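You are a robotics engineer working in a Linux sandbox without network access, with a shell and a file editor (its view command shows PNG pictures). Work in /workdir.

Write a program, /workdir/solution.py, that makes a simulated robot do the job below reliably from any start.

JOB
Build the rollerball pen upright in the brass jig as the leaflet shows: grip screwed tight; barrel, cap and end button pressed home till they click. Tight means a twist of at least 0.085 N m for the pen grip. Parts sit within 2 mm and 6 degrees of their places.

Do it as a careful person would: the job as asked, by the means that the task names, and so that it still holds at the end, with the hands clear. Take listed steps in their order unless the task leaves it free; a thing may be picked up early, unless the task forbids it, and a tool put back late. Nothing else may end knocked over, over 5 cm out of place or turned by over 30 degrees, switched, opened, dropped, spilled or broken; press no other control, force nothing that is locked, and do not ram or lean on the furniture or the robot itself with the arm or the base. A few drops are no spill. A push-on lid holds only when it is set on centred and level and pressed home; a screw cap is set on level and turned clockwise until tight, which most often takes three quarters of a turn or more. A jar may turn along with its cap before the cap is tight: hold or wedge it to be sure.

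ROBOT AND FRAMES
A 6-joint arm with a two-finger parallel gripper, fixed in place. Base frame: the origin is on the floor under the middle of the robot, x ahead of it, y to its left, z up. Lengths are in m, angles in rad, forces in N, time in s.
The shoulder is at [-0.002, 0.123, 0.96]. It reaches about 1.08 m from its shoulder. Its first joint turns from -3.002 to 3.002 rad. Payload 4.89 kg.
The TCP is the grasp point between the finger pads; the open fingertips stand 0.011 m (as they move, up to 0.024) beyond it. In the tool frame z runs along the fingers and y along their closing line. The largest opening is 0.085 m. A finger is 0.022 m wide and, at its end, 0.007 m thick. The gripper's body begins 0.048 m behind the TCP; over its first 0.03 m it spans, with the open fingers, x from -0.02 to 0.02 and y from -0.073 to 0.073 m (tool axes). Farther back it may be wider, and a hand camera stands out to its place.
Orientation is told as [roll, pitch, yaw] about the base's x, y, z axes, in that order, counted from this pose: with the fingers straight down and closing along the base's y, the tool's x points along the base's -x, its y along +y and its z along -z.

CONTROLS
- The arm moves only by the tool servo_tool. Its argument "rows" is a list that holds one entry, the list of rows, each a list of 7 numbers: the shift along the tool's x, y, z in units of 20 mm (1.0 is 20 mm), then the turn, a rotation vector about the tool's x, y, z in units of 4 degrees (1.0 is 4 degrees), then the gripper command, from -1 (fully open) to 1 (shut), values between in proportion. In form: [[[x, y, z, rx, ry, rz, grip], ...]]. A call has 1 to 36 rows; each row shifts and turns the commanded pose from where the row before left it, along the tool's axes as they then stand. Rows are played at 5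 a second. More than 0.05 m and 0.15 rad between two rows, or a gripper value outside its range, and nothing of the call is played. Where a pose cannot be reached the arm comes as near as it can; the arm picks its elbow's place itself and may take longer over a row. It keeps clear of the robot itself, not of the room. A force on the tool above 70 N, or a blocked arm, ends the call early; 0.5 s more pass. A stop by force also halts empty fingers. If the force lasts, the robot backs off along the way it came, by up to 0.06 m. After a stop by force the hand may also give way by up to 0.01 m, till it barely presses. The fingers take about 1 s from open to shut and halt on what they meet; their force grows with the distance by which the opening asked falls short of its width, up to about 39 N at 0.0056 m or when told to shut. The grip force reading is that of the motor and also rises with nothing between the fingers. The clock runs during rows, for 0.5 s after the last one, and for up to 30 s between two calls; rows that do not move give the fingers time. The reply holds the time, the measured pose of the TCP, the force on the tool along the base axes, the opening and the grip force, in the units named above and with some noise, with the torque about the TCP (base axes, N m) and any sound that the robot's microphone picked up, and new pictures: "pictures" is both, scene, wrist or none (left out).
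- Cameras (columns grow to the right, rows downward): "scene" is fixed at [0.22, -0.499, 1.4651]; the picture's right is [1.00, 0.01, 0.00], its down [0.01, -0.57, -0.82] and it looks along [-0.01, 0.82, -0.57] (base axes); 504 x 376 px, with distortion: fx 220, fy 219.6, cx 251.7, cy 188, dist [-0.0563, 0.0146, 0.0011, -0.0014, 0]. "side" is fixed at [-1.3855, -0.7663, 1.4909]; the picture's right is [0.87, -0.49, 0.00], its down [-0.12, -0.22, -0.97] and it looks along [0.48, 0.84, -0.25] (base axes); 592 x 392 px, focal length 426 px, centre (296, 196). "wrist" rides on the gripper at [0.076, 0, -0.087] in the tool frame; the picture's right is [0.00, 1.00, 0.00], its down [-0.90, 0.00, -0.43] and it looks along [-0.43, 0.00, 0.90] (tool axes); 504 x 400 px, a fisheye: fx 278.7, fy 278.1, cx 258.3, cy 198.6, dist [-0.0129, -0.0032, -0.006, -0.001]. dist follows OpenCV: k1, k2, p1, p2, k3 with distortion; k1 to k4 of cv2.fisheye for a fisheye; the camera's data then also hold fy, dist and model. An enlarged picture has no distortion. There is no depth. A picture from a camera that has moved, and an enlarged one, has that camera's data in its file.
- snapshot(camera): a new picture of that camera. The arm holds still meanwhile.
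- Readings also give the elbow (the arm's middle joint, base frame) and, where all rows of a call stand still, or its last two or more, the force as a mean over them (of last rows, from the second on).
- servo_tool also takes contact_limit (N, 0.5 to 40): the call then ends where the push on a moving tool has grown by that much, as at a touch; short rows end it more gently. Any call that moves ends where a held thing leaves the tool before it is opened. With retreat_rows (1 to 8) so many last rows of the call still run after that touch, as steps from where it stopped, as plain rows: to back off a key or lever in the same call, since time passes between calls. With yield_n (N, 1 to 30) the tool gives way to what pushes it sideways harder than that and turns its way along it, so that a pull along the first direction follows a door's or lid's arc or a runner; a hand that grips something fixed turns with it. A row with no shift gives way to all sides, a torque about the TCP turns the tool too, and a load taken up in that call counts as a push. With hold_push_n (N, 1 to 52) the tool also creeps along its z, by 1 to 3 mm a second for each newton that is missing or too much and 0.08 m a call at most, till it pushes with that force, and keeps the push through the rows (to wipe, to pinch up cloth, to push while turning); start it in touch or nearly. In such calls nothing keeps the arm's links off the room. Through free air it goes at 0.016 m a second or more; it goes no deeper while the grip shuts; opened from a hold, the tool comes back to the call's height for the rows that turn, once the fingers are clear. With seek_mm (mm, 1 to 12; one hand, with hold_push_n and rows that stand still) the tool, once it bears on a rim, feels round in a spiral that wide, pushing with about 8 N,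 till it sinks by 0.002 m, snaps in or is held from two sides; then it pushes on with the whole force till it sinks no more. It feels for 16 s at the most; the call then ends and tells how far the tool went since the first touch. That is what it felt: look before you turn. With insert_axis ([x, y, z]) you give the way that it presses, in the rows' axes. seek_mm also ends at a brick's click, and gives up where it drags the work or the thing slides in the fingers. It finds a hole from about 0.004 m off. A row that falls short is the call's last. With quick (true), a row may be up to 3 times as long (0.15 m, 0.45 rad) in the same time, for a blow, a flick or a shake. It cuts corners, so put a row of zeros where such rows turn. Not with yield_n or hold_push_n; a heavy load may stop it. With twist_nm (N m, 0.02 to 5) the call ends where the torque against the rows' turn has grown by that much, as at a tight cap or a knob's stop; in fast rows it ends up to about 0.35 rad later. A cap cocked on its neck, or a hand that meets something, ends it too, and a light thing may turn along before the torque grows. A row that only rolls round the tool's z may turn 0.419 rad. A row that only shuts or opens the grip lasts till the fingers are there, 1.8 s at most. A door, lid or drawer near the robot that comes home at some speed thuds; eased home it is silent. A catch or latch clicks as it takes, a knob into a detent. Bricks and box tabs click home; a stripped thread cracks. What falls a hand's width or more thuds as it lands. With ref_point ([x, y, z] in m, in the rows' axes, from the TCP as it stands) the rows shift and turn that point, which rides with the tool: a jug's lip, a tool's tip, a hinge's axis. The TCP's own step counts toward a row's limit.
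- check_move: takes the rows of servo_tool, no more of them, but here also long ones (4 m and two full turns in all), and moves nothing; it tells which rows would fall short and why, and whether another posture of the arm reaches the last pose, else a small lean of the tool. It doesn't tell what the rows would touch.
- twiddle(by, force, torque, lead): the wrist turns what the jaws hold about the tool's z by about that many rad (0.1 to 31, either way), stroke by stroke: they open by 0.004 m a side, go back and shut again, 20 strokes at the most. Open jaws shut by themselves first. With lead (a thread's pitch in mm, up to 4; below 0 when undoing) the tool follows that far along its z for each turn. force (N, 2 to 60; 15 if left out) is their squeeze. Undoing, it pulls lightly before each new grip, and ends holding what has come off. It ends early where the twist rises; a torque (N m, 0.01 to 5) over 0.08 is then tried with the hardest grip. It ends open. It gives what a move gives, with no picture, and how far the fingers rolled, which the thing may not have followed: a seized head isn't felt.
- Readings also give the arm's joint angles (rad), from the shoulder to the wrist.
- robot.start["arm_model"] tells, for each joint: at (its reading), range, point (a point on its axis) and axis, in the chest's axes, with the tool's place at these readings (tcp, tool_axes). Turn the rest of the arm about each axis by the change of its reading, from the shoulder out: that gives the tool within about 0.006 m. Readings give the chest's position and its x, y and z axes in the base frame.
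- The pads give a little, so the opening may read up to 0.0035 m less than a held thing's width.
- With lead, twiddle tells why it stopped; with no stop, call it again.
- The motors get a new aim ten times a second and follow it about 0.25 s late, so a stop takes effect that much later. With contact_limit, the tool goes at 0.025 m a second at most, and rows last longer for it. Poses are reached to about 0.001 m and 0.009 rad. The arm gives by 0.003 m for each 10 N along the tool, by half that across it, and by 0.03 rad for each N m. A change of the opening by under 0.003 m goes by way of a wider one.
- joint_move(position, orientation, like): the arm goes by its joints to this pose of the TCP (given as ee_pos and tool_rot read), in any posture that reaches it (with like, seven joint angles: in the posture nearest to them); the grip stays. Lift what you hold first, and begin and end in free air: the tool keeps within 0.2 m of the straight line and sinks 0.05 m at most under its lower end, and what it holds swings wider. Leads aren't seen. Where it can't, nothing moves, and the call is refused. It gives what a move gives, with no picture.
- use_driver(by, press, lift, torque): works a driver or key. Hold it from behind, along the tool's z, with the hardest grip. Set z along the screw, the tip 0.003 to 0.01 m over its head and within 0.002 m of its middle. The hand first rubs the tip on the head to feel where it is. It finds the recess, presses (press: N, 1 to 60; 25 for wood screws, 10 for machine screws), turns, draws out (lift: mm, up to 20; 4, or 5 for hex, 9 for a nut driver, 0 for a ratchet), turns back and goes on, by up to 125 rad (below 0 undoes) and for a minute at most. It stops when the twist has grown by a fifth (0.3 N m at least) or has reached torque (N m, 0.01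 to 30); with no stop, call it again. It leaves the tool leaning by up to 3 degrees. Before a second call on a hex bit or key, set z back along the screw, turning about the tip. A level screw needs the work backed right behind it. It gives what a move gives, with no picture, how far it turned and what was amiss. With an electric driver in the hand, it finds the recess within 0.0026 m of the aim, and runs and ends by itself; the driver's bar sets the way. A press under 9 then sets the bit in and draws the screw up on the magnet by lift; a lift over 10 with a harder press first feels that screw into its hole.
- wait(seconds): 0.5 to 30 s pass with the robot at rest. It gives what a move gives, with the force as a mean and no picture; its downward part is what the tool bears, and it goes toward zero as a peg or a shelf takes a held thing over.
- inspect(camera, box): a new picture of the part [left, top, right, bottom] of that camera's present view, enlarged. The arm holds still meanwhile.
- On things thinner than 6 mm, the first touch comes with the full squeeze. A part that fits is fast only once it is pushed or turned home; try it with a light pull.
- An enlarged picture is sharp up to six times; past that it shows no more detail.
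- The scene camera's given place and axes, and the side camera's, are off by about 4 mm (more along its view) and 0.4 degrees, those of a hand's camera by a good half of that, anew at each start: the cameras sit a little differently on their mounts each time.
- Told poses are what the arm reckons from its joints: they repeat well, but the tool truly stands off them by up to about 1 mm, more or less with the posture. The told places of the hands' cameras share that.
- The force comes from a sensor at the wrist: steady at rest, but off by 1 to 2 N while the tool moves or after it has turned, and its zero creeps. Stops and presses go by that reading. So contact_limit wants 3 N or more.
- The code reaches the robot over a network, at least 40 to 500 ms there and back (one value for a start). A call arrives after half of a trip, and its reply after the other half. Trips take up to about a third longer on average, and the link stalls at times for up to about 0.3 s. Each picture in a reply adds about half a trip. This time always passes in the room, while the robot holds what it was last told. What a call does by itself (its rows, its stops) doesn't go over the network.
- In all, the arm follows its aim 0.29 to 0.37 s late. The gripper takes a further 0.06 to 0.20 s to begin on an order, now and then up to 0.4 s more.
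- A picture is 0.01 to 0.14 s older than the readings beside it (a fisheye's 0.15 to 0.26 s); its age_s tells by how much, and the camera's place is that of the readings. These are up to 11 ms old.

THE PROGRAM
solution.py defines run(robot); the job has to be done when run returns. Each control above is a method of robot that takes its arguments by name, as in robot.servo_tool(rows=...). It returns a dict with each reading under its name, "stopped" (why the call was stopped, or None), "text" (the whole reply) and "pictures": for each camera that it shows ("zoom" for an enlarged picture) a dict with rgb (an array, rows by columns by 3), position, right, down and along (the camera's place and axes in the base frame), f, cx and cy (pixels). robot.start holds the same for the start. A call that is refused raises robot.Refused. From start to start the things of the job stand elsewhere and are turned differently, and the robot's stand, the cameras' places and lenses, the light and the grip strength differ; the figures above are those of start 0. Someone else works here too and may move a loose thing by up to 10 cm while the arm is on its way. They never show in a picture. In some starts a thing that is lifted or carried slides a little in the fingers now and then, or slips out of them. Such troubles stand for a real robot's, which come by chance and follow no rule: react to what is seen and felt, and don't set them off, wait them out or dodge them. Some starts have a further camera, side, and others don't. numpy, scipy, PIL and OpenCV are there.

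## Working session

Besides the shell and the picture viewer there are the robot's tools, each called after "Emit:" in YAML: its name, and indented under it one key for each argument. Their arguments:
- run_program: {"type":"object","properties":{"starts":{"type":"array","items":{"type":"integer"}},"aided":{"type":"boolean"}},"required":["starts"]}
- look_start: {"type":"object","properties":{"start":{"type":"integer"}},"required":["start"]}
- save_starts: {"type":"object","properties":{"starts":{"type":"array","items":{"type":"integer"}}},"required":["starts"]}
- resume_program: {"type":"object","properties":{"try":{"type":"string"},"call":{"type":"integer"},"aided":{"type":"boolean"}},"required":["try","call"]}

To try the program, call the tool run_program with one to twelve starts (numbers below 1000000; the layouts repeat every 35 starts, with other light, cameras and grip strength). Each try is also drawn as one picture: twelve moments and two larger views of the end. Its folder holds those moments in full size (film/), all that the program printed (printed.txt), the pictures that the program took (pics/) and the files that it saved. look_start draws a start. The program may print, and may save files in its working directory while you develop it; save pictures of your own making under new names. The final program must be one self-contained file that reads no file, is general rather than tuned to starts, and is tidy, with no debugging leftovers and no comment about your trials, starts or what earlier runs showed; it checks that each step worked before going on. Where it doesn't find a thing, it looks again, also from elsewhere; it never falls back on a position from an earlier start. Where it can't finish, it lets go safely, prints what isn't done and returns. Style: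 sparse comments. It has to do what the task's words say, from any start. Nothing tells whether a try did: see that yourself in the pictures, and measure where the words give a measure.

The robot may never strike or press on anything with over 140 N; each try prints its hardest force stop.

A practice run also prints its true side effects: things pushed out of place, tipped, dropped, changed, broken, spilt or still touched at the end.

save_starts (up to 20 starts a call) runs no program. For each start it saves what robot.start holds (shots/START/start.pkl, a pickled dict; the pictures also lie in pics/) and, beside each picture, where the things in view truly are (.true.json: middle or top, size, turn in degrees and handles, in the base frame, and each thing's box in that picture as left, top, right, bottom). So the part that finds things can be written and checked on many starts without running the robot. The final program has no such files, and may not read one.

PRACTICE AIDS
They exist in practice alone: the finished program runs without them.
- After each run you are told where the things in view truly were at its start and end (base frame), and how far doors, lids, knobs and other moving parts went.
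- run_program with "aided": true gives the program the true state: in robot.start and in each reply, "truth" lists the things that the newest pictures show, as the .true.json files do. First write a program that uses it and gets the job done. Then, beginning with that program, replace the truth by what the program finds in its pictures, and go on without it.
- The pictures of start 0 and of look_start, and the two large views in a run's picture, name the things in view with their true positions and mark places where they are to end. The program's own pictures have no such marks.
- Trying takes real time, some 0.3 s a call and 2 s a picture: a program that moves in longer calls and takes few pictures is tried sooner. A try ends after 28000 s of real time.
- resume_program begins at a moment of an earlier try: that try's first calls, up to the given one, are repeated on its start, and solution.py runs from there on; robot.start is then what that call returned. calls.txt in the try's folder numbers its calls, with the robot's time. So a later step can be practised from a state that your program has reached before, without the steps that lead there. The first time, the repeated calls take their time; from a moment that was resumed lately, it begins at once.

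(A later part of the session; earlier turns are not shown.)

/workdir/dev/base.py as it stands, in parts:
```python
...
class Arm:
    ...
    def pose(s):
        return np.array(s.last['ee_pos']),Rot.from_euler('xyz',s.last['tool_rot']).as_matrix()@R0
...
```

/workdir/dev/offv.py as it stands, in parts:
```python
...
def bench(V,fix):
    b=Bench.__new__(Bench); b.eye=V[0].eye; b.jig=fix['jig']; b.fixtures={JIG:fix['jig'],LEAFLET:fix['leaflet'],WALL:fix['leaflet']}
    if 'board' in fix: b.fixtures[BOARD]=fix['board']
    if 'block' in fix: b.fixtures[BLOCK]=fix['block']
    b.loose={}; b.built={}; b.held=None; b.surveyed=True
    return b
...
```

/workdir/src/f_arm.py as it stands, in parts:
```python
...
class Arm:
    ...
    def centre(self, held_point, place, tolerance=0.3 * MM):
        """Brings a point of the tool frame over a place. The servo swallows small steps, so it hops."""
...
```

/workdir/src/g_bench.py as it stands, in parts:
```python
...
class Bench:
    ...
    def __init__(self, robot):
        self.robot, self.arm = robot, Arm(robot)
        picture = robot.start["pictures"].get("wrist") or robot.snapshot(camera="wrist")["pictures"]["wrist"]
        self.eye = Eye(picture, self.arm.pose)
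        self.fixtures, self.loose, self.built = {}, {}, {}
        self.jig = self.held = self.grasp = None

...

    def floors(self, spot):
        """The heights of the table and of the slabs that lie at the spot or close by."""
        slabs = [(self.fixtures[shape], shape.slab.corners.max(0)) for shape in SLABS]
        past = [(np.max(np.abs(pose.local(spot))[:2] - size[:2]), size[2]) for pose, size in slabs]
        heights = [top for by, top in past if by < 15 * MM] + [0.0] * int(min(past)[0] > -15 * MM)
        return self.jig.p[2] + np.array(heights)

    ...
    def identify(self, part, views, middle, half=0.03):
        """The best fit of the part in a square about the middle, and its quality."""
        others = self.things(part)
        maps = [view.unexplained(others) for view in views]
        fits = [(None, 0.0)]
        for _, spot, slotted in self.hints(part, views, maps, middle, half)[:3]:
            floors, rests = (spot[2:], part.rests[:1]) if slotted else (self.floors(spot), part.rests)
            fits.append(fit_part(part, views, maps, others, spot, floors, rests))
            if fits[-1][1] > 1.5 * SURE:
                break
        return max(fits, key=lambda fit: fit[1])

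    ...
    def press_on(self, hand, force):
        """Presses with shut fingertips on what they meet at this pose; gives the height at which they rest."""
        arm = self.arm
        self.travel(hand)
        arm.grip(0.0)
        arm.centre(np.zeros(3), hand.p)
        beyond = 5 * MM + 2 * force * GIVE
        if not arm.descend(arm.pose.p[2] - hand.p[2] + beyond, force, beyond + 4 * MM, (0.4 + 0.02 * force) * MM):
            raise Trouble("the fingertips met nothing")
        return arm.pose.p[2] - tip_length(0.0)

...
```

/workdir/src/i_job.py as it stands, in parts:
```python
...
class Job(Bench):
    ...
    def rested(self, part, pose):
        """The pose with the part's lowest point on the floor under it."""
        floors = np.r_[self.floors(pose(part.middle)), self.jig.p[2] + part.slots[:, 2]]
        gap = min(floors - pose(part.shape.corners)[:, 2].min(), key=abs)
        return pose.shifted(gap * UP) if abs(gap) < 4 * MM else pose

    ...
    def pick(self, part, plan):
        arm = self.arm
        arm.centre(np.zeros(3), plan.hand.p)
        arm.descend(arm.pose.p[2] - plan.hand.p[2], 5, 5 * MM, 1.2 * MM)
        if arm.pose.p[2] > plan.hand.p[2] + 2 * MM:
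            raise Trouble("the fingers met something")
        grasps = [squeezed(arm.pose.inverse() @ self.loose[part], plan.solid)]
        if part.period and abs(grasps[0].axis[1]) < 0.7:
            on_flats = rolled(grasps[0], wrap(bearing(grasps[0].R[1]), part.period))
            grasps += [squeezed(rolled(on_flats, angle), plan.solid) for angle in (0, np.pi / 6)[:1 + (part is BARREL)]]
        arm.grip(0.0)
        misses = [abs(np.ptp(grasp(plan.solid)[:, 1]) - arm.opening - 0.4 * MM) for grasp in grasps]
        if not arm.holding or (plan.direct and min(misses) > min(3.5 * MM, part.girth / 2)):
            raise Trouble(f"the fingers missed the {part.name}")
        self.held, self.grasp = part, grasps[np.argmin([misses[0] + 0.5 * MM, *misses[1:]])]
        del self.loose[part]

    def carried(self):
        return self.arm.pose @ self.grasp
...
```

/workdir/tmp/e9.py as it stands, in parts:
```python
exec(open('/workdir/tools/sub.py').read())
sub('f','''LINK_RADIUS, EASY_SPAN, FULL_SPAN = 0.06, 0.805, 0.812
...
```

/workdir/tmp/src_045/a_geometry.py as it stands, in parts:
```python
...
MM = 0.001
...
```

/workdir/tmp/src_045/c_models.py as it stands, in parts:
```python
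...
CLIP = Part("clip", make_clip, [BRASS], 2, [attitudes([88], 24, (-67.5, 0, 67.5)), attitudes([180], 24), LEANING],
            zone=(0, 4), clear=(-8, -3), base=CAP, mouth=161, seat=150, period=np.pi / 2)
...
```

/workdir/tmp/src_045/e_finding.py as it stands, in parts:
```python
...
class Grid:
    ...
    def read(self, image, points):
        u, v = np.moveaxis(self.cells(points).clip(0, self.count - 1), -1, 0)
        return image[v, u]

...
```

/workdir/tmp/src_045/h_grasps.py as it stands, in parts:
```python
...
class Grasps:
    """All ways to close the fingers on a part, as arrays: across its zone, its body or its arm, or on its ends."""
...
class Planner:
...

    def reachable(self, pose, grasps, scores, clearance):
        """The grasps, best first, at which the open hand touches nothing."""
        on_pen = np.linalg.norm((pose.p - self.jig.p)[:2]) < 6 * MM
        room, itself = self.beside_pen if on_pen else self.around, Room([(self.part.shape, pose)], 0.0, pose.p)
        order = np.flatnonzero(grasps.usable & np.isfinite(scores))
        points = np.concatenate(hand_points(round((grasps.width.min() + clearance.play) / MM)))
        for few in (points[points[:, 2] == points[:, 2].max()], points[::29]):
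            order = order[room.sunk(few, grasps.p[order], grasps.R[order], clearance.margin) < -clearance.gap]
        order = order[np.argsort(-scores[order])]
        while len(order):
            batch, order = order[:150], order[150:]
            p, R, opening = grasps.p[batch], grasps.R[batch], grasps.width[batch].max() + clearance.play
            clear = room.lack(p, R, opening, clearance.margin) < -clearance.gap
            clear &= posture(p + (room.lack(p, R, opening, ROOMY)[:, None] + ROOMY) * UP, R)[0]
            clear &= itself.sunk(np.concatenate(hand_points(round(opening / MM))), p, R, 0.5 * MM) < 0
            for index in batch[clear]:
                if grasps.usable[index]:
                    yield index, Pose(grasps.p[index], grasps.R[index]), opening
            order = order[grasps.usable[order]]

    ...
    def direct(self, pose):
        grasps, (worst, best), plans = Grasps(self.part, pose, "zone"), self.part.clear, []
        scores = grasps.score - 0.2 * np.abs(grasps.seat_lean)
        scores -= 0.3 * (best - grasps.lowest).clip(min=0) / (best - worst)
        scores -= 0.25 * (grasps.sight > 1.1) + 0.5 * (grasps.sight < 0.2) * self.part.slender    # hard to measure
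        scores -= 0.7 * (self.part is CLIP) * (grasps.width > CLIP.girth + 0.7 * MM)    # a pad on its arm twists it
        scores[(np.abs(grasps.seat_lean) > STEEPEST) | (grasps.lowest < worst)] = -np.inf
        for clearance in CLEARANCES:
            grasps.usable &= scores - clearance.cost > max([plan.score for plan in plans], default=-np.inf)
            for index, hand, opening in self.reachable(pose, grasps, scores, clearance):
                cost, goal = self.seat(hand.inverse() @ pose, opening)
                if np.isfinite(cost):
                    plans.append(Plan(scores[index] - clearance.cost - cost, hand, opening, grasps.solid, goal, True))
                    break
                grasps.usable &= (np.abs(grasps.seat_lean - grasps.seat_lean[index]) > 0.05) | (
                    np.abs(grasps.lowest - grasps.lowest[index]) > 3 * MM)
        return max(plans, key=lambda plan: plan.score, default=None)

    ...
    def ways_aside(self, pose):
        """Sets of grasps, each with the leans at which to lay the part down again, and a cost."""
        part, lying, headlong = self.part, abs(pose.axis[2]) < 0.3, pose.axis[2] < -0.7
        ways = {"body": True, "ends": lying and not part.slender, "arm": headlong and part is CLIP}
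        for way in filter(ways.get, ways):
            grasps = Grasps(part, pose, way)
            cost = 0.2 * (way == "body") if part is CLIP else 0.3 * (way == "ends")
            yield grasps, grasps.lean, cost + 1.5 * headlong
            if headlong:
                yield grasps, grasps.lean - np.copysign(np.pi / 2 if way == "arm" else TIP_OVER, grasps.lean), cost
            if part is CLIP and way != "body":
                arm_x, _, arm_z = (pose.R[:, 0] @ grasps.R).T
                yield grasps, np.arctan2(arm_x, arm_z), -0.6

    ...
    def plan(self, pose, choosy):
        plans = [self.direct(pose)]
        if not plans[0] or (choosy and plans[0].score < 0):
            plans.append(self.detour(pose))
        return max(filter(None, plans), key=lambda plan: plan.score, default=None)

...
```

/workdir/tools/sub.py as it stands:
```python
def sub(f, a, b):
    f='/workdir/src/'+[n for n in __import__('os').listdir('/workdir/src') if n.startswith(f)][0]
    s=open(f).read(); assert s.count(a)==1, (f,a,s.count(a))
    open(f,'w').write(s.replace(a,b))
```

```bash
cd /workdir && grep -n -A40 "== clip" runs/035_start156/say.txt | cut -c1-190 | head -60; cat tools/rep.py
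```

```text
104:[222 588s v68] == clip
105-[222 588s v68]  plan direct 0.22 lean 45 -> -42 open 27.7
106-[225 599s v69]   fit approach q 0.41 moved [-1.   1.3  0. ] turn [-0.1 -0.   1. ] err [-1.7 -0.  -1.3] tilt 87/87
107-[228 605s v69]  picked w 19.2 miss [-0.1 -0.   0.2]
108-[231 614s v70]   fit fit_grasp q 0.58 moved [ 0.6 -1.6 -0.2] turn [  0.2  -0.1 -29.2] err [-0.5 -0.6 -1. ] tilt 0/2
109-[231 614s v70]   fit fit_grasp q 0.68 moved [ 0.3 -1.1 -2.3] turn [  4.4   5.7 -26.7] err [-2.1  1.4 -2.9] tilt 7/2
110-[231 614s v70]   fit fit_grasp q 0.76 moved [-0.2 -0.2 -0.7] turn [ 0.4 -0.2 -1.2] err [-2.2  1.4 -3.7] tilt 7/2
111-[233 616s v71]   fit fit_grasp q 0.68 moved [-0.  -0.3 -0.2] turn [ 0.3  0.1 -0.8] err [-0.4 -0.5 -1.6] tilt 1/2
112-[233 616s v71]   fit fit_grasp q 0.72 moved [-0.2 -0.2 -1.4] turn [ 1.7  1.  -0.4] err [-0.9 -0.  -2.8] tilt 2/2
113-[233 616s v71]   fit fit_grasp q 0.73 moved [-0.   0.  -0.1] turn [1.  1.  0.2] err [-1.2  0.3 -2.9] tilt 4/2
114-[234 616s v72]   pen off [-1.2  0.6]
115-[239 628s v72]    descend 36.4 3.5 free foot [ -4.    0.3 165.1] F [0.0, 0.2, 0.2]
116-[242 634s v72]     descend 8.9 3.5 met foot [ -0.8   0.3 161.1] F [0.2, -1.0, -0.2]
117-[245 640s v72]     descend 8.2 3.5 free foot [ -0.8   0.6 155.3] F [-0.3, 0.0, 0.4]
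118-[245 640s v72]  feel_in True
119-[246 642s v72]     descend 8.2 4.5 met foot [ -1.1   0.4 151.3] F [0.9, -0.2, 0.8]
120-[253 656s v74]    fit see_on_pen q 0.64 moved [-0.7  0.6  0.4] turn [-0.4 -0.1  3.5] err [-0.9 -1.5 -1.5] tilt 0/0
121-[253 656s v74]  on pen 0.4 yaw -26.0
122-[256 663s v75]    pen off [-0.9  0.4]
123-[263 676s v75]  turn_clip
124-[267 682s v77]    fit see_on_pen q 0.73 moved [-0.1 -0.5  0.4] turn [-0.2  0.  -0.2] err [-0.  -1.  -1.5] tilt 0/0
125-[267 682s v77]  on pen 0.4 yaw -0.2
126-[267 682s v77] == end button
127-[267 682s v77]  plan direct 0.61 lean 0 -> 1 open 24.1
128-[271 693s v78]   fit approach q 0.32 moved [ 0.5 -0.  -0. ] turn [0.1 0.2 0. ] err [-0.5 -1.4 -1.7] tilt 1/0
129-[274 699s v78]  picked w 16.0 miss [ 0.1 -0.2  0.1]
130-[277 704s v79]   fit fit_grasp q 0.55 moved [ 0.4 -1.3  0.2] turn [0.  0.4 0. ] err [-0.3 -1.3 -1.8] tilt 0/1
131-[277 704s v79]   fit fit_grasp q 0.56 moved [-0.  -1.3  0.9] turn [-0.2  2.2  0. ] err [-0.8 -1.3 -1.1] tilt 2/1
132-[277 704s v79]   fit fit_grasp q 0.57 moved [ 0.1 -0.  -0. ] turn [-0.  1. -0.] err [-0.8 -1.3 -1.2] tilt 3/1
133-[278 704s v80]   pen off [-0.6 -0.2]
134-[283 713s v80]    descend 5.4 3.5 free foot [ -0.4  -0.6 165.6] F [-0.3, -0.3, 0.4]
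135-[287 721s v80]     descend 8.9 3.5 free foot [ -0.2   0.3 156.1] F [0.4, 0.1, 0.6]
136-[287 721s v80]  feel_in True
137-[288 724s v80]       * servo_tool heard: snap None [-1.1, 0.5, 14.2]
138-[288 724s v80]     descend 8.4 16 free foot [  0.2  -0.  154.7] F [-1.1, 0.5, 14.2]
139-[296 736s v82]    fit see_on_pen q 0.49 moved [-0.5  0.2  0.7] turn [-0.1 -0.1 -0. ] err [-0.7 -1.4 -1.2] tilt 0/0
140-[296 736s v82]  on pen 0.7 yaw -0.0
141-[298 739s v82] empty_hand
142-[299 741s v82] end cpu 62
"""short report of runs: python3 tools/rep.py 027"""
import sys,glob,re,os
for d in sorted(glob.glob(f'/workdir/runs/{sys.argv[1]}*'),key=lambda d:(d.split('/')[-1][:3],int(d.split('start')[1]))):
    if not os.path.exists(d+'/say.txt'): continue
    L=open(d+'/say.txt').read().split('\n'); s=int(d.split('start')[1]); out=[]; part='survey'; hops={}; odd=[]
    for l in L:
        t=l.partition('] ')[2].strip(); at=l.partition(']')[0][1:]
        if t.startswith('=='): part=t[3:].split()[-1]
        if re.match(r'descend [\d.]+ 3.5 met',t): hops[part]=hops.get(part,0)+1
        m=re.match(r'fit (\w+) q ([\d.]+) moved \[(.*?)\]',t)
        if m:
            mv=max(abs(float(x)) for x in m[3].split())
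            if float(m[2])<0.2 or (mv>2.5 and not (m[1]=='see_on_pen' and part=='grip' and mv<4.5)): odd.append(f'{at} {part}: {t[:150]}')
        if ('RAISED' in t and t.split()[0] not in ('mount',)) or t.startswith(('!!','feel_in False','press_on 35','put_down')) or (t.startswith('*') and 'snap' not in t and 'torque asked' not in t) or 'Traceback' in l or 'Error' in l:
            odd.append(f'{at} {part}: {t[:170] or l[:170]}')
    end=[l for l in L if 'end cpu' in l]
    pr=open(d+'/printed.txt').read() if os.path.exists(d+'/printed.txt') else ''
    print(f"## {os.path.basename(d)} (L{s%35}) {'FAIL' if 'Not done' in pr or 'Error' in pr else 'ok'} {end[0] if end else ''} blocks {hops} turns {sum('] ' in l and l.endswith(' turn_clip') for l in L)}")
    n=int(sys.argv[2]) if len(sys.argv)>2 else 8
    for o in odd[:n]: print('   ',re.sub(r' +',' ',o))
    if len(odd)>n: print('    ...',len(odd)-n,'more')
```

```bash
cd /workdir && grep -n -A75 "== refill" runs/046_start245/say.txt | cut -c1-200
```

```text
51:[135 293s v50] == refill
52-[135 293s v50]  plan direct 0.9 lean 9 -> 9 open 14.4
53-[138 299s v51]   fit approach q 1.01 moved [ 0.3  0.8 -0. ] turn [-0.2 -0.2  0. ] 
54-[143 309s v51]  picked w 6.0 miss [ 0.1  0.2 -0.6]
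55-[145 314s v51]     * servo_tool  stopped in row 9: the held thing left the tool; the commanded pose is now the measured one [-1.1, -0.6, 0.0]
56-[145 314s v51]  MOVE RAISED a move ended early (stopped in row 9: the held thing left th goal [ 253.1  824.5 1136.2] lean 9 roll 4 easy False miss [ 0.2  0.3 -1.7] 0 q [67.8 50.4  0.  20.9 80.7 90.
57-[147 317s v51]  empty_hand
58-[151 323s v53]   examine refill [254.7 828.9 899. ] -> []
59-[159 338s v57]   examine refill [135.7 837.6 905. ] -> []
60-[164 347s v59]   examine refill [195.2 827.9 902. ] -> []
61-[188 406s v71]    examine refill [ 91.5 949.1 905. ] -> []
62-[192 413s v73]    examine refill [135.7 837.6 905. ] -> []
63-[196 421s v75]    examine refill [203.6 829.  902. ] -> []
64-[199 431s v76]    MOVE RAISED a move ended early (out of reach) goal [ 309.7  304.7 1258.9] lean 14 roll -114 easy True miss [-170.9   76.6   -2.5] 134 q [ 66.6 -16.3   0.   89.7  79.6 103.1  65.3]
65-[200 432s v76]    MOVE RAISED a move ended early (out of reach) goal [ 389.2  288.4 1227.8] lean -32 roll 37 easy True miss [-250.4   92.9   28.6] 55 q [ 66.6 -16.3   0.   89.7  79.6 103.1  65.3] t
66-[201 433s v76]    MOVE RAISED a move ended early (out of reach) goal [ 325.6  325.5 1258.9] lean 14 roll -126 easy True miss [-186.8   55.8   -2.5] 149 q [ 66.6 -16.3   0.   89.7  79.6 103.1  65.3]
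67-[202 435s v76]    MOVE RAISED a move ended early (out of reach) goal [ -48.   425.4 1258.9] lean 14 roll 63 easy True miss [132.9 -32.3  -1.7] 21 q [ 74.6 -15.5   0.   88.8  79.2 102.8  64.5] t: 43
68-[203 436s v76]    MOVE RAISED a move ended early (out of reach) goal [ -32.   404.6 1258.9] lean 14 roll 44 easy True miss [117.  -11.5  -1.7] 36 q [ 74.6 -15.5   0.   88.8  79.2 102.8  64.5] t: 43
69-[204 437s v76]    MOVE RAISED a move ended early (out of reach) goal [ -58.1  449.5 1258.9] lean 14 roll 80 easy True miss [138.9 -54.8  -1.6] 6 q [ 75.3 -15.2   0.   88.6  79.  102.8  65.3] t: 437
70-[205 438s v76]    MOVE RAISED a move ended early (out of reach) goal [ -48.   425.4 1258.9] lean 14 roll 63 easy True miss [128.9 -30.7  -1.6] 21 q [ 75.3 -15.2   0.   88.6  79.  102.8  65.2] t: 43
71-[206 440s v76]    MOVE RAISED a move ended early (out of reach) goal [ -32.   404.6 1258.9] lean 14 roll 44 easy True miss [112.9  -9.9  -1.6] 36 q [ 75.3 -15.2   0.   88.6  79.  102.8  65.2] t: 43
72-[207 441s v76]    MOVE RAISED a move ended early (out of reach) goal [ -58.1  449.5 1258.9] lean 14 roll 80 easy True miss [137.2 -54.1  -1.6] 6 q [ 75.6 -15.    0.   88.4  79.  102.9  65.6] t: 440
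73-[223 471s v84]    examine refill [ 91.5 949.1 905. ] -> []
74-[227 478s v86]    examine refill [135.7 837.6 905. ] -> []
75-[231 486s v88]    examine refill [205.1 829.  902. ] -> []
76-[254 537s v99]    MOVE RAISED a move ended early (out of reach) goal [ 401.5  192.3 1227.8] lean -32 roll 36 easy True miss [-177.8  146.1   27.2] 41 q [ 48.1 -16.9   0.   88.6  74.7  97.1  80.3] t
77-[255 539s v99]    MOVE RAISED a move ended early (out of reach) goal [ 349.7  244.7 1258.9] lean 14 roll -125 easy True miss [-126.    93.6   -4.1] 167 q [ 48.1 -16.9   0.   88.6  74.7  97.2  80.4]
78-[260 555s v101]    MOVE RAISED a move ended early (out of reach) goal [ -18.1  389.5 1258.9] lean 14 roll 75 easy True miss [57.5  8.3 -0.8] 49 q [ 76.5 -14.8   0.   86.9  76.3  95.1  13.3] t: 554.
79-[261 556s v101]    MOVE RAISED a move ended early (out of reach) goal [ -21.6  415.5 1258.9] lean 14 roll 91 easy True miss [ 58.6 -16.8  -0.8] 61 q [ 77.  -14.4   0.   86.6  76.   95.3  16. ] t: 5
80-[262 557s v101]    MOVE RAISED a move ended early (out of reach) goal [ -95.2  415.9 1227.8] lean -32 roll -68 easy True miss [132.2 -17.2  30.3] 122 q [ 77.  -14.4   0.   86.6  76.1  95.2  16. ] t
81-[278 588s v109]    examine refill [ 91.5 949.1 905. ] -> []
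82-[282 596s v111]    examine refill [135.7 837.6 905. ] -> []
83-[287 605s v113]    examine refill [199.1 829.  902. ] -> ['refill']
84-[287 605s v113]   search_everywhere
85-[287 605s v113]  find_again refill 
86-[287 605s v113]  plan DETOUR 0.26 lean 0 -> 0 open 13.0
87-[290 615s v114]   fit approach q 0.02 moved [-3.7 -3.4  0. ] turn [ 0.   0.  -3.9] 
88-[295 626s v116]   examine refill [193.9 828.6 914. ] -> []
89-[303 643s v120]   examine refill [ 91.5 949.1 905. ] -> []
90-[307 650s v122]   examine refill [135.7 837.6 905. ] -> []
91-[311 658s v124]   examine refill [197.4 829.1 902. ] -> ['refill']
92-[311 658s v124]   search_everywhere
93-[311 658s v124]  find_again refill 
94-[311 658s v124]  plan direct 0.71 lean -54 -> 12 open 14.0
95-[315 669s v125]   fit approach q 0.11 moved [-3.2 -0.8 -0. ] turn [-0.  -0.  -5.9] 
96-[315 669s v125]  plan direct 0.69 lean -45 -> 21 open 14.0
97-[318 672s v126]   fit approach q 0.15 moved [-0.8  0.  -0. ] turn [-0.  -0.  -1.6] 
98-[321 679s v126]  pick RAISED Trouble('the fingers missed the refill')
99-[324 684s v126]  empty_hand
100-[329 697s v128]   examine refill [211.2 834.3 897.2] -> ['refill']
101-[329 697s v128]   search_everywhere
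102-[329 697s v128]  find_again refill 
103-[329 697s v128]  plan DETOUR 0.36 lean 0 -> 0 open 12.9
104-[332 708s v129]   fit approach q 0.14 moved [1.3 5.  0. ] turn [0.  0.  4.2] 
105-[332 708s v129]  plan DETOUR 0.36 lean 0 -> 0 open 12.9
106-[335 713s v130]   fit approach q 0.22 moved [-0.7  0.6  0. ] turn [0.  0.  1.7] 
107-[340 724s v130]  pick RAISED Trouble('the fingers missed the refill')
108-[343 729s v130]  empty_hand
109-[348 740s v132]   examine refill [190.7 826.2 914. ] -> []
110-[356 756s v136]   examine refill [ 91.5 949.1 905. ] -> []
111-[360 763s v138]   examine refill [135.7 837.6 905. ] -> []
112-[364 770s v140]   examine refill [200.2 835.7 902. ] -> []
113-[388 830s v152]    examine refill [ 91.5 949.1 905. ] -> []
114-[392 838s v154]    examine refill [135.7 837.6 905. ] -> []
115-[396 846s v156]    examine refill [197.6 836.5 902. ] -> []
116-[397 855s v156]    MOVE RAISED a move ended early (out of reach) goal [ 138.4  375.3 1258.9] lean 14 roll 66 easy True miss [ 0.1  7.8 -4.4] 2 q [ 66.4 -16.2   0.   89.9  79.9 102.5  63.7] t: 854.
117-[398 856s v156]    MOVE RAISED a move ended early (out of reach) goal [ 309.7  304.7 1258.9] lean 14 roll -114 easy True miss [-171.2   78.5   -4.4] 133 q [ 66.4 -16.2   0.   89.8  79.8 102.6  63.
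118-[422 904s v168]    examine refill [ 91.5 949.1 905. ] -> []
119-[426 911s v170]    examine refill [135.7 837.6 905. ] -> []
120-[430 919s v172]    examine refill [205.1 836.5 902. ] -> ['refill']
121-[430 919s v172]   search_everywhere
122-[430 919s v172]  find_again refill 
123-[430 919s v172]  plan DETOUR 0.21 lean 0 -> 0 open 13.0
124-[434 930s v173]   fit approach q 0.19 moved [ 0.   0.8 -0. ] turn [-0. -0. -1.] 
125-[437 936s v173]  picked w 5.6 miss [ 0.2 -0.   0.4]
126-[440 949s v173]     descend 18.8 3.5 met foot [   3.2 -191.1   21.6] F [-0.1, -0.1, 0.6]
```

```bash
cd /workdir && sed -n 127,150p runs/046_start245/say.txt | cut -c1-200; cat tmp/w1.py; python3 tmp/w1.py 046_start245 52,53,58,59,113,114,127,128,172,173 && echo ok
```

```text
[443 953s v173]  put_down
[445 956s v173]  empty_hand
[450 968s v175]   examine refill [242.2 604.4 920.6] -> ['refill']
[450 968s v175]   search_everywhere
[450 968s v175]  find_again refill 
[450 968s v175]  plan direct 0.57 lean -54 -> 36 open 14.0
[453 976s v176]   fit approach q 0.61 moved [ 0.1  1.1 -0. ] turn [-0.  0. -0.] 
[456 982s v176]  picked w 5.6 miss [ 0.1 -0.1  0.1]
[460 991s v178]   fit fit_grasp q 0.78 moved [-1.3 -0.  -0.1] turn [-0.4  0.3  0. ] 
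[460 991s v178]   fit fit_grasp q 0.78 moved [-1.   0.7 -0.5] turn [-0.8  0.4 -0. ] 
[460 991s v178]   fit fit_grasp q 0.78 moved [ 0.1  0.3 -0.1] turn [-0.2  0.1  0. ] 
[461 991s v179]   pen off [-0.6 -0.7]
[465 1000s v179]    descend 7.0 3.5 free foot [ -0.5  -0.5 113.5] F [0.4, 0.1, 0.5]
[466 1003s v179]     descend 8.5 3.5 free foot [ -0.4  -0.8 105.2] F [-1.4, 0.5, 0.4]
[466 1003s v179]  feel_in True
[468 1012s v179]     descend 92.0 4.5 free foot [-0.4 -1.1 16.7] F [0.2, 0.9, 5.6]
[476 1024s v181]    fit see_on_pen q 0.94 moved [ 0.1 -0.5 -0.7] turn [ 0.8 -0.3  0. ] 
[476 1024s v181]  on pen -0.6 yaw 0.0
[476 1024s v181] == trim ring
[476 1024s v181]  plan direct 0.58 lean 9 -> 9 open 24.4
[479 1031s v182]   fit approach q 0.81 moved [0.  0.6 0. ] turn [ 0.2 -0.3 -0. ] 
[484 1039s v182]  picked w 17.2 miss [-0.1  0.4 -0.1]
[487 1044s v183]   fit fit_grasp q 0.75 moved [-0.6  0.9  0.3] turn [ 0.5 -0.2 -0. ] 
[487 1044s v183]   fit fit_grasp q 0.74 moved [-0.6  0.9  0.3] turn [ 1.  -0.5 -0. ] 
import sys
exec(open('/workdir/dev/off.py').read()); exec(open('/workdir/dev/offv.py').read())
run=sys.argv[1]; idx=[int(a)-1 for a in sys.argv[2].split(',')]
V,D=load(run,only=idx); ims=[]
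for v in V:
    e=D['log'][v.index]; nxt=D['log'][min(v.index+1,len(D['log'])-1)]
    v.eye.error=e['error']
    im=overlay(v) if len(sys.argv)>3 else v.rgb.clip(0,255).astype(np.uint8).copy()
    cv2.putText(im,f"{v.index+1} {v.tag} {e['part']}",(4,16),cv2.FONT_HERSHEY_SIMPLEX,.55,(0,255,0),2); ims.append(im)
    print(v.index+1,v.tag,'roll',np.degrees(posture(v.hand.p,v.hand.R)[2]).round())
montage(ims,cols=min(4,len(ims)),size=378 if len(ims)>2 else 504)
52 examine roll 9.0
53 examine roll -87.0
58 examine roll -56.0
59 examine roll 65.0
113 examine roll 64.0
114 approach roll -70.0
127 examine roll 81.0
128 examine roll -22.0
172 examine roll 64.0
173 approach roll 81.0
ok
```

```bash
cd /workdir && cat src/e_finding.py
```

```text
# ---------------------------------------------------------------- finding things

class Grid:
    """A square raster on the table."""

    def __init__(self, middle, half, cell):
        self.corner, self.cell, self.count = middle[:2] - half, cell, int(2 * half / cell)

    def cells(self, points):
        return ((points[..., :2] - self.corner) / self.cell).round().astype(np.int32)

    def points(self, heights):
        v, u = np.indices((self.count, self.count)) * self.cell
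        return np.dstack([self.corner[0] + u, self.corner[1] + v, heights + 0 * u])

    def read(self, image, points):
        u, v = np.moveaxis(self.cells(points).clip(0, self.count - 1), -1, 0)
        return image[v, u]

    def relief(self, things, floor, margin=0.0):
        """The height of the things over each cell, each widened by the margin."""
        heights = np.full((self.count, self.count), floor, np.float32)
        solids = [pose(corners) for shape, pose in things for corners, _, _ in shape.pieces]
        for corners in sorted(solids, key=lambda c: c[:, 2].max()):
            hull, top = cv2.convexHull(self.cells(corners)), corners[:, 2].max()
            cv2.fillConvexPoly(heights, hull, top)
            cv2.polylines(heights, [hull], True, top, max(1, round(2 * margin / self.cell)))
        return heights


def spots_in(image, sigma):
    return blur(image, sigma) - blur(image, 4 * sigma)


def mean_over(image, mask):
    return cv2.filter2D(image, -1, mask / mask.sum())


def peaks(image, apart, count, least):
    """Rows and columns of the highest local maxima."""
    found = np.argwhere((image == cv2.dilate(image, np.ones((apart, apart)))) & (image > least))
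    return [tuple(cell) for cell in sorted(found, key=lambda cell: -image[tuple(cell)])[:count]]


def best_placing(shape, places, yaws, views):
    """The upright pose, of all these places and yaws, whose colours agree best."""
    places = np.repeat(places, np.shape(yaws)[-1], 0)
    yaws = np.broadcast_to(yaws, (len(places) // np.shape(yaws)[-1], np.shape(yaws)[-1]))
    turns = Rotation.from_rotvec(yaws.reshape(-1, 1) * UP).as_matrix()
    score, area = agreement(shape, places, turns, views, [view.evidence for view in views])
    best = np.argmax(score / (area + 0.2 * area.max() + 1e-9))
    return Pose(places[best], turns[best])


def jig_hints(view):
    """Rays towards brass on dark walnut, each with its strength."""
    r, g, b = cv2.split(view.logs * LOG_STEP)
    scale = view.focal / 0.75
    brass = spots_in(g - b - 0.8 * (r - g), 8 * MM * scale)
    walnut, dark = spots_in(r - g - 0.3 * (g - b), 20 * MM * scale), spots_in(-g, 20 * MM * scale)
    hint = np.cbrt(brass.clip(min=0) * walnut.clip(min=0) * dark.clip(min=0))
    return [(hint[cell], view.ray(np.array(cell[::-1]))) for cell in peaks(hint, 31, 4, 0.02)]


def guess_jig(view, ray):
    """A rough pose for a jig near a ray of the view."""
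    origin, scale = view.camera.p, view.focal / 0.75
    brass = blur(presence(view.evidence, [BRASS]), 8 * MM * scale)
    away = np.linalg.norm(np.dstack(np.indices(brass.shape)[::-1]) - view.project(origin + ray), axis=2)
    ray = view.ray(np.array(np.unravel_index(np.argmax(brass * (away < 0.03 * scale)), brass.shape)[::-1]))
    for _ in range(2):
        places = origin + ray * np.arange(0.4, 1.2, 0.02)[:, None] - 30 * MM * UP
        pose = best_placing(ROUGH_JIG, places, np.arange(18) * np.pi / 18, [view])
        pose, _ = climb(ROUGH_JIG, pose, [view], [view.evidence], np.array([4 * MM, 4 * MM, 0, 0, 0, 0.1]))
        ray = unit(pose.p + 30 * MM * UP - origin)
    return pose


def fit_jig(views, guess):
    """Fits the jig from several distances along the first view's line of sight; gives pose and quality."""
    sight, fits = guess.p + 25 * MM * UP - views[0].camera.p, []
    for nearer in np.arange(-0.08, 0.25, 0.04):
        pose = guess.shifted(-nearer * sight)
        for reach in (6 * MM, 3 * MM):
            pose, support = refine(JIG, pose, views, [0.05] * 3 + [0, 0, 0.2], reach=reach)
        fits.append((pose, support * colour_share(JIG, pose, views, [view.evidence for view in views])))
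    return max(fits, key=lambda fit: fit[1])


def fit_leaflet(views, jig):
    """The leaflet's stand faces the jig from a little way off."""
    angles, ranges = np.meshgrid(np.radians(np.arange(0, 360, 5)), np.arange(0.14, 0.4, 0.02))
    angles, ranges = angles.reshape(-1, 1), ranges.reshape(-1, 1)
    places = jig.p + ranges * np.c_[np.cos(angles), np.sin(angles), 0 * angles]
    pose = best_placing(ROUGH_LEAFLET, places, angles - np.pi / 2 + np.radians(np.arange(-24, 25, 8)), views)
    maps = [view.evidence for view in views]
    pose, _ = climb(ROUGH_LEAFLET, pose, views, maps, np.array([0.02, 0.02, 0, 0, 0, 0.08]))
    for reach in (0.03, 0.01):
        pose, support = refine(LEAFLET, pose, views, [0.03, 0.03, 3 * MM, 0, 0, 0.1], reach=reach)
    return pose, support * colour_share(ROUGH_LEAFLET, pose, views, maps)


def colour_map(views, maps, colours, points):
    """How much the views agree that a raster of points has one of the colours."""
    total, count = 0.0, 1.0
    for view, evidence in zip(views, maps):
        share, seen = view.flat(blur(presence(evidence, colours), 1.2), points)
        total, count = total + share * seen, count + seen
    return np.float32(total / count)


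def fit_slab(shape, views, jig, others, stock=()):
    """Finds a slab of pale wood on the pale table: its top is brighter than its sides and its shadow."""
    grid = Grid(jig.p, 0.45, 2 * MM)
    maps = [view.evidence for view in views]
    marks = [colour_map(views, maps, part.colours, grid.points((jig.p + part.slots[0] + part.mark)[2]))
             for part in stock]
    half_length, half_width, top = shape.pieces[0][0].max(0)
    points = grid.points(jig.p[2] + top)
    total, count = np.zeros((*points.shape[:2], 3), np.float32), np.full(points.shape[:2], 0.01, np.float32)
    for view in views:
        wood, seen = view.flat(presence(view.evidence, [WOOD]), points)
        flat = view.flat(blur(view.logs.mean(2) * LOG_STEP, 1.2), points)[0]
        dx, dy = (cv2.Sobel(flat, -1, *order) / 4 for order in ((1, 0), (0, 1)))
        norm = np.sqrt(dx * dx + dy * dy + 0.12 ** 2)
        total += np.dstack([dx / norm, dy / norm, wood]) * seen[..., None]
        count += seen
    dx, dy, wood = cv2.split(total / count[..., None])
    wood[(grid.relief(others, 0) > 0) | (count < 1)] = -1
    reach = int(np.hypot(half_length, half_width) / grid.cell) + 2
    v, u = (np.indices((2 * reach + 1,) * 2) - reach) * grid.cell
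    yaws, scores = np.radians(np.arange(0, 180, 2.5)), []
    for c, s in np.float32(np.c_[np.cos(yaws), np.sin(yaws)]):
        x, y = c * u + s * v, c * v - s * u
        past_end, past_side = np.abs(x) - half_length, np.abs(y) - half_width
        ends, sides = (np.abs(past_end) < grid.cell) & (past_side < 0), (np.abs(past_side) < grid.cell) & (past_end < 0)
        along, across = c * dx + s * dy, c * dy - s * dx
        score = mean_over(wood, (past_end < 0) & (past_side < 0)).clip(min=0) ** 3
        for way in (-1, 1):
            score *= (mean_over(-way * along, ends & (way * x > 0)) + 0.05).clip(min=0) ** 0.5
            score *= (mean_over(-way * across, sides & (way * y > 0)) + 0.05).clip(min=0) ** 0.5
        for part, mark in zip(stock, marks):
            score *= 0.1 + mean_over(mark, np.hypot(np.abs(x) - part.slots[-1, 0], y) < 8 * MM)
        scores.append(score.astype(np.float16))
    scores, fits = np.array(scores), []
    for cell in peaks(scores.max(0).astype(np.float32), 15, 3, 0):
        for flip in (0, np.pi):
            pose = upright(points[cell] - UP * top, yaws[scores[(..., *cell)].argmax()] + flip)
            pose, support = refine(shape, pose, views, [5 * MM, 5 * MM, 0, 0, 0, 0.05], others, 2 * MM)
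            fits.append((pose, support * float(scores[(..., *cell)].max()) ** 0.5))
    return max(fits, key=lambda fit: fit[1], default=(None, 0.0))


def part_hints(part, views, maps, grid, ground):
    """Places on the ground (a relief) where the views show a spot of the part's colours."""
    points = grid.points(ground + part.girth / 2)
    hint = spots_in(colour_map(views, maps, part.colours, points), max(part.girth, 10 * MM) / 4 / grid.cell)
    return [(hint[cell], points[cell]) for cell in peaks(hint, 11, 6, max(0.02, 0.25 * hint.max()))]


def distinct(scores, turns, count):
    """The indices of the best attitudes that are unlike each other."""
    left, chosen = np.argsort(-scores), []
    while len(left) and len(chosen) < count:
        chosen.append(left[0])
        left = left[np.sum(turns[left] * turns[left[0]], (1, 2)) < 2.5]
    return chosen


def likeness(part, pose, views, maps, unexplained, others):
    """How well the part's colours fill its outline, and no more than that."""
    within = colour_share(part.rough, pose, views, maps, others)
    return within * (1 - spill(part.shape, pose, views, unexplained, part.colours)) ** 2


def unsupported(part, pose, others):
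    """Whether the part's upper half is near nothing that it could lean on."""
    points = pose(part.rough.skin[:, :3])
    upper = points[points[:, 2] > points[:, 2].mean()]
    return all(shape.gap(place.local(upper)) > 4 * MM for shape, place in others)


def fit_part(part, views, maps, others, spot, floors, rests=None):
    """Tries the part's ways to rest, on floors of these heights, with its mark over the spot."""
    showing = [(view, evidence) for view, evidence in zip(views, maps) if view.holds(view.project(spot), -20)]
    views, maps = zip(*showing or [(views[0], maps[0])])
    trials = []
    for turns, floor in itertools.product(rests or part.rests, floors):
        leaning = turns is LEANING or turns is PROPPED
        lowest = (turns[:, 2] @ part.shape.corners.T).min(1)
        places = np.c_[spot[:2] - (turns @ part.mark)[:, :2], floor - lowest]
        shifts = np.r_[[0 * X], 4 * MM * ring_of(6)]
        scores = np.array([agreement(part.rough, places + shift, turns, views, maps)[0] for shift in shifts])
        for best in distinct(scores.max(0), turns, 6 if leaning else 4):
            slide = 3 * MM + (part.length / 6 if abs(turns[best, 2, 2]) < 0.5 else 0)
            spread = np.array([slide, slide, 2 * MM * leaning, 0.2 * leaning, 0.2 * leaning, 0.15])
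            pose = Pose(places[best] + shifts[scores[:, best].argmax()], turns[best])
            pose, score = climb(part.rough, pose, views, maps, spread, others)
            if turns is not PROPPED or not unsupported(part, pose, others):
                trials.append((score * (0.9 if leaning else 1), pose, spread + [0, 0, 0.5 * MM, 0.02, 0.02, 0]))
    trials.sort(key=lambda trial: -trial[0])
    fits = [(None, 0.0)]
    for score, pose, spread in trials[:6]:
        if score > 0.7 * trials[0][0]:
            pose, support = refine(part.shape, pose, views, spread, others, pivot=part.middle)
            fits.append((pose, support * likeness(part, pose, views, maps, maps, others)))
    return max(fits, key=lambda fit: fit[1])
```

View /workdir/tmp/m.png

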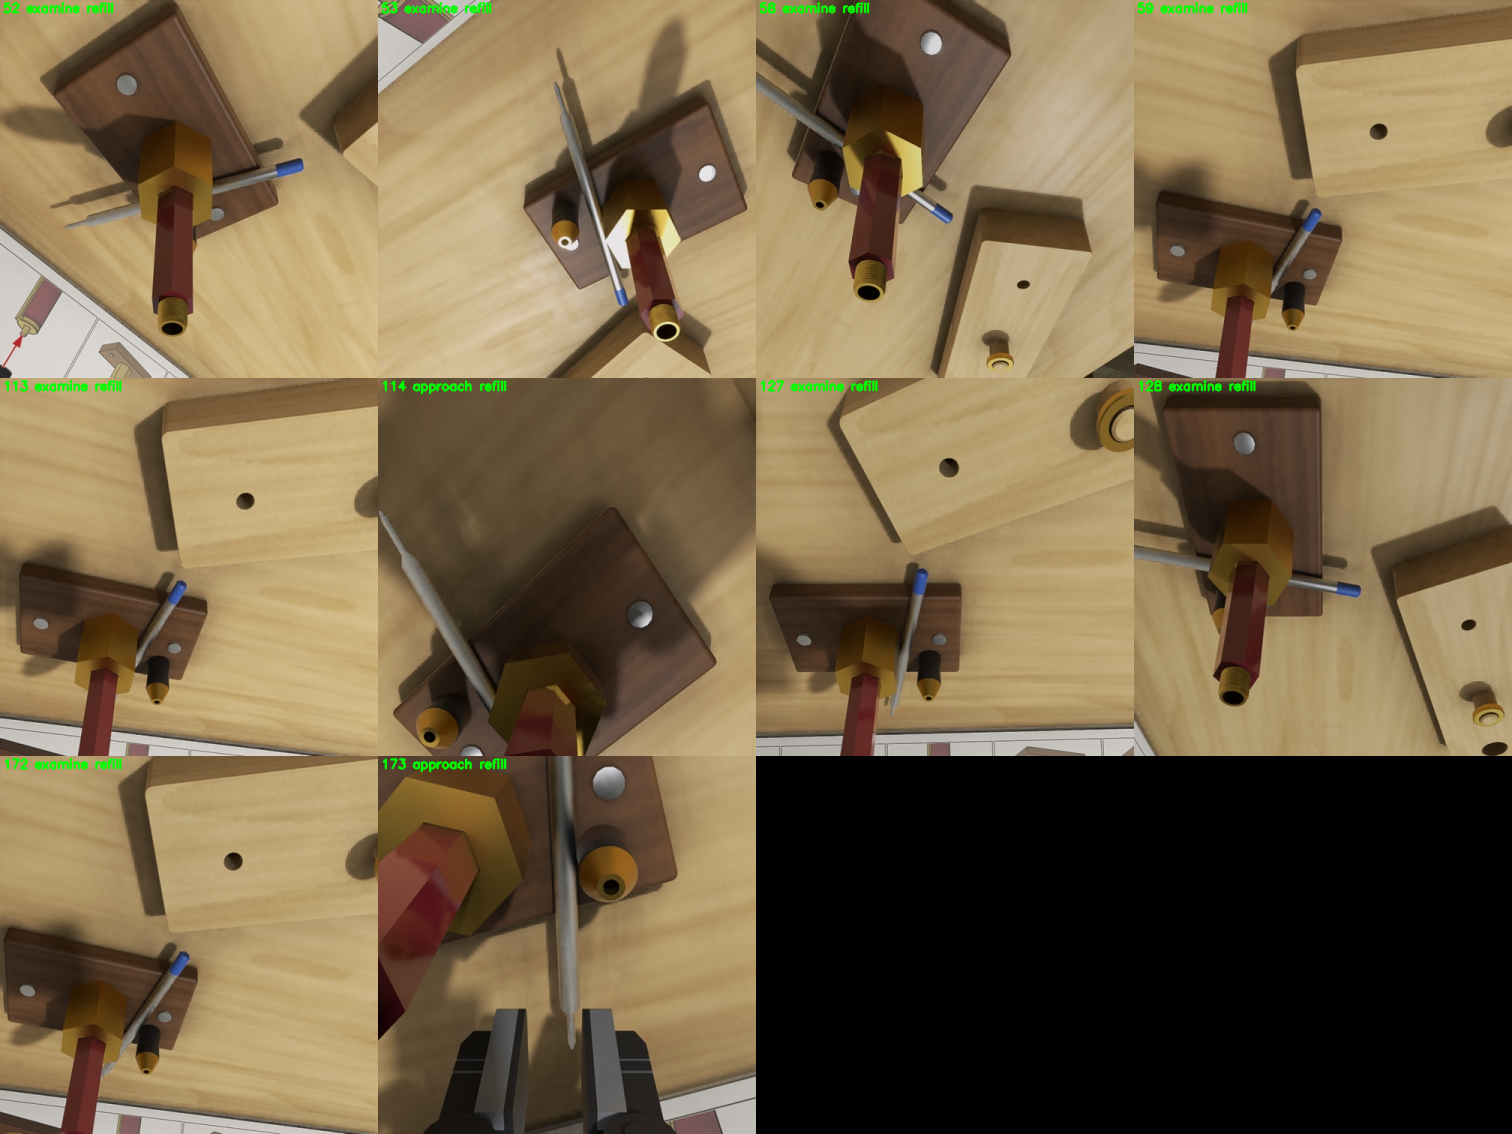

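```bash
cd /workdir && cat > tmp/e10.py <<'EOF'
exec(open('/workdir/tools/sub.py').read())
sub('g', '''    def floors(self, spot):
        """The heights of the table and of the slabs that lie at the spot or close by."""''', '''    def floors(self, spot, part):
        """The heights of the table and of the slabs on which a part at this spot may rest."""''')
sub('g', '''heights = [top for by, top in past if by < 15 * MM] + [0.0] * int(min(past)[0] > -15 * MM)''',
 '''heights = [top for by, top in past if by < max(15 * MM, part.length / 2)] + [0.0] * int(min(past)[0] > -15 * MM)''')
sub('g', '(self.floors(spot), part.rests)', '(self.floors(spot, part), part.rests)')
sub('i', 'self.floors(pose(part.middle)),', 'self.floors(pose(part.middle), part),')
sub('h', 'scores -= 0.7 * (self.part is CLIP)', 'scores -= 0.9 * (self.part is CLIP)')
sub('h', '''    def reachable(self, pose, grasps, scores, clearance):''', '''    def grasps(self, pose, way):
        """Grasps that are like one that has missed count for less."""
        grasps = Grasps(self.part, pose, way)
        for hand in self.bench.missed:
            near = np.linalg.norm(grasps.p - hand.p, axis=1) < 12 * MM
            grasps.score -= 0.3 * (near & (np.sum(grasps.R * hand.R, (1, 2)) > 2.88))
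        return grasps

    def reachable(self, pose, grasps, scores, clearance):''')
sub('h', 'Grasps(self.part, pose, "zone"), self.part.clear', 'self.grasps(pose, "zone"), self.part.clear')
sub('h', 'grasps = Grasps(part, pose, way)', 'grasps = self.grasps(pose, way)')
sub('g', 'self.fixtures, self.loose, self.built = {}, {}, {}', 'self.fixtures, self.loose, self.built, self.missed = {}, {}, {}, []')
sub('i', '''        arm = self.arm
        arm.centre(np.zeros(3), plan.hand.p)
''', '''        arm = self.arm
        self.missed.append(plan.hand)
        arm.centre(np.zeros(3), plan.hand.p)
''')
sub('i', '''        del self.loose[part]

    def carried''', '''        del self.loose[part], self.missed[-1]

    def carried''')
EOF
python3 tmp/e10.py; awk 'length>120' src/*.py; cat dev/offv.py; grep -n "floors(" -r tmp/p*.py dev/*.py | head
```

```text
def views(run,balance=('side',1),error=None):
    D=data(run); e=D['log'][0]; w=D['wrist']
    eye=Eye(w,Pose()); eye.mount=Pose(D['cp'],D['cR'])
    if error is not None: eye.error=np.array(error)*1e-3
    V=[]
    for e in D['log']:
        if e['pic'].get('model')=='fisheye': continue
        v=View(e['pic'],Pose(e['p'],e['R']),e['w'],eye); v.tag=e['tag']; V.append(v)
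    if balance:
        eye.balance([v for v in V if v.tag==balance[0]][balance[1]])
        for v in V: v.classify()
    return V
def draw(v,items,col=(0,255,255),crop=None):
    im=v.rgb.copy(); k=1.0; o=np.zeros(2)
    if crop is not None:
        c=v.project(crop[0]); h=crop[1]*v.scale(crop[0]); k=200/h; o=c-h
        im=cv2.warpAffine(im,np.array([[k,0,-o[0]*k],[0,k,-o[1]*k]]),(400,400))
    for sh,pose in items:
        P=sh.outline(pose.local(v.camera.p))[0]
        for u in (v.project(pose(P))-o)*k:
            if abs(u).max()<2000: cv2.circle(im,(int(u[0]*16),int(u[1]*16)),10,col,-1,cv2.LINE_AA,4)
    return im
SH={p.name:p.shape for p in PARTS}; SH.update(jig=JIG,leaflet=LEAFLET,board=BOARD,block=BLOCK)
def load(run,tags=None,only=None):
    D=data(run); eye=Eye(D['log'][0]['pic'],Pose()); eye.mount=Pose(D['cp'],D['cR']); eye.error=D['log'][-1]['error']; eye.gain=D['log'][-1]['gain']; V=[]
    for i,e in enumerate(D['log']):
        if tags and e['tag'] not in tags: continue
        if only is not None and i not in only: continue
        v=View(e['pic'],Pose(e['p'],e['R']),e['w'],eye); v.tag=e['tag']; v.index=i; v.part=e.get('part'); v.truth={t['name']:t for t in e['truth'] or []}
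        v.things={n:Pose(*p) for n,p in e['things'].items()}
        if e['held']: v.things[e['held'][0]]=v.hand@Pose(*e['held'][1:])
        V.append(v)
    return V,D
def overlay(v,things=None,crop=None): return draw(v,[(SH[n],p) for n,p in (things or v.things).items()],crop=crop)
TN={'barrel':'pen barrel','refill':'ink refill','trim ring':'trim ring','grip':'pen grip','cap':'pen cap','clip':'pocket clip','end button':'end button'}
def bench(V,fix):
    b=Bench.__new__(Bench); b.eye=V[0].eye; b.jig=fix['jig']; b.fixtures={JIG:fix['jig'],LEAFLET:fix['leaflet'],WALL:fix['leaflet']}
    if 'board' in fix: b.fixtures[BOARD]=fix['board']
    if 'block' in fix: b.fixtures[BLOCK]=fix['block']
    b.loose={}; b.built={}; b.held=None; b.surveyed=True
    return b
def perr(part,pose,t):
    "error of the bounding box middle against truth (mm), tilt found, tilt true"
    if pose is None or t is None: return None
    c=pose((part.shape.corners.min(0)+part.shape.corners.max(0))/2)
    return ((c-t['centre'])*1e3).round(1), round(np.degrees(np.arccos(pose.axis[2].clip(-1,1)))), t['tilt']
from multiprocessing import Pool
cv2.setNumThreads(1)
def fixtures(run): return {n:Pose(*p) for n,p in pickle.load(open('/workdir/tmp/fix2.pkl','rb'))[run].items()}
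def runtruth(run,D):
    T=truth(int(run.split('start')[1])); T.update(D['truth']); return T
def runlist(pat): return [os.path.basename(r) for r in sorted(glob.glob('/workdir/runs/'+pat)) if not r.endswith('start72')]

BYNAME={p.name:p for p in PARTS}
class FakeArm: pass
def job_at(v,e):
    "a Job in the state logged with a view"
    j=Job.__new__(Job); j.eye=v.eye; th={n:Pose(*p) for n,p in e['things'].items()}; j.jig=th['jig']
    j.fixtures={JIG:th['jig'],LEAFLET:th['leaflet'],WALL:th['leaflet'],BOARD:th['board'],BLOCK:th['block']}
    j.built={BYNAME[n]:th[n] for n in e['built']}; j.loose={p:th[p.name] for p in PARTS if p.name in th and p not in j.built}
    j.held=BYNAME[e['held'][0]] if e['held'] else None; j.grasp=Pose(*e['held'][1:]) if e['held'] else None
    j.arm=FakeArm(); j.arm.pose=j.arm.aim=v.hand; j.arm.opening=v.opening; j.detours=collections.Counter()
    return j
def groups(V,D):
    "consecutive views with the same tag"
    out=[]
    for v in V:
        if out and out[-1][-1].tag==v.tag and out[-1][-1].index==v.index-1 and D['log'][v.index]['part']==D['log'][v.index-1]['part'] and (v.tag!='measure_grasp' or np.allclose(v.hand.p,out[-1][-1].hand.p,atol=5e-4)): out[-1].append(v)
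        else: out.append([v])
    return out
def done_runs(*pats): return [r for pat in pats for r in runlist(pat) if os.path.exists(f'/workdir/runs/{r}/log.pkl')]
```

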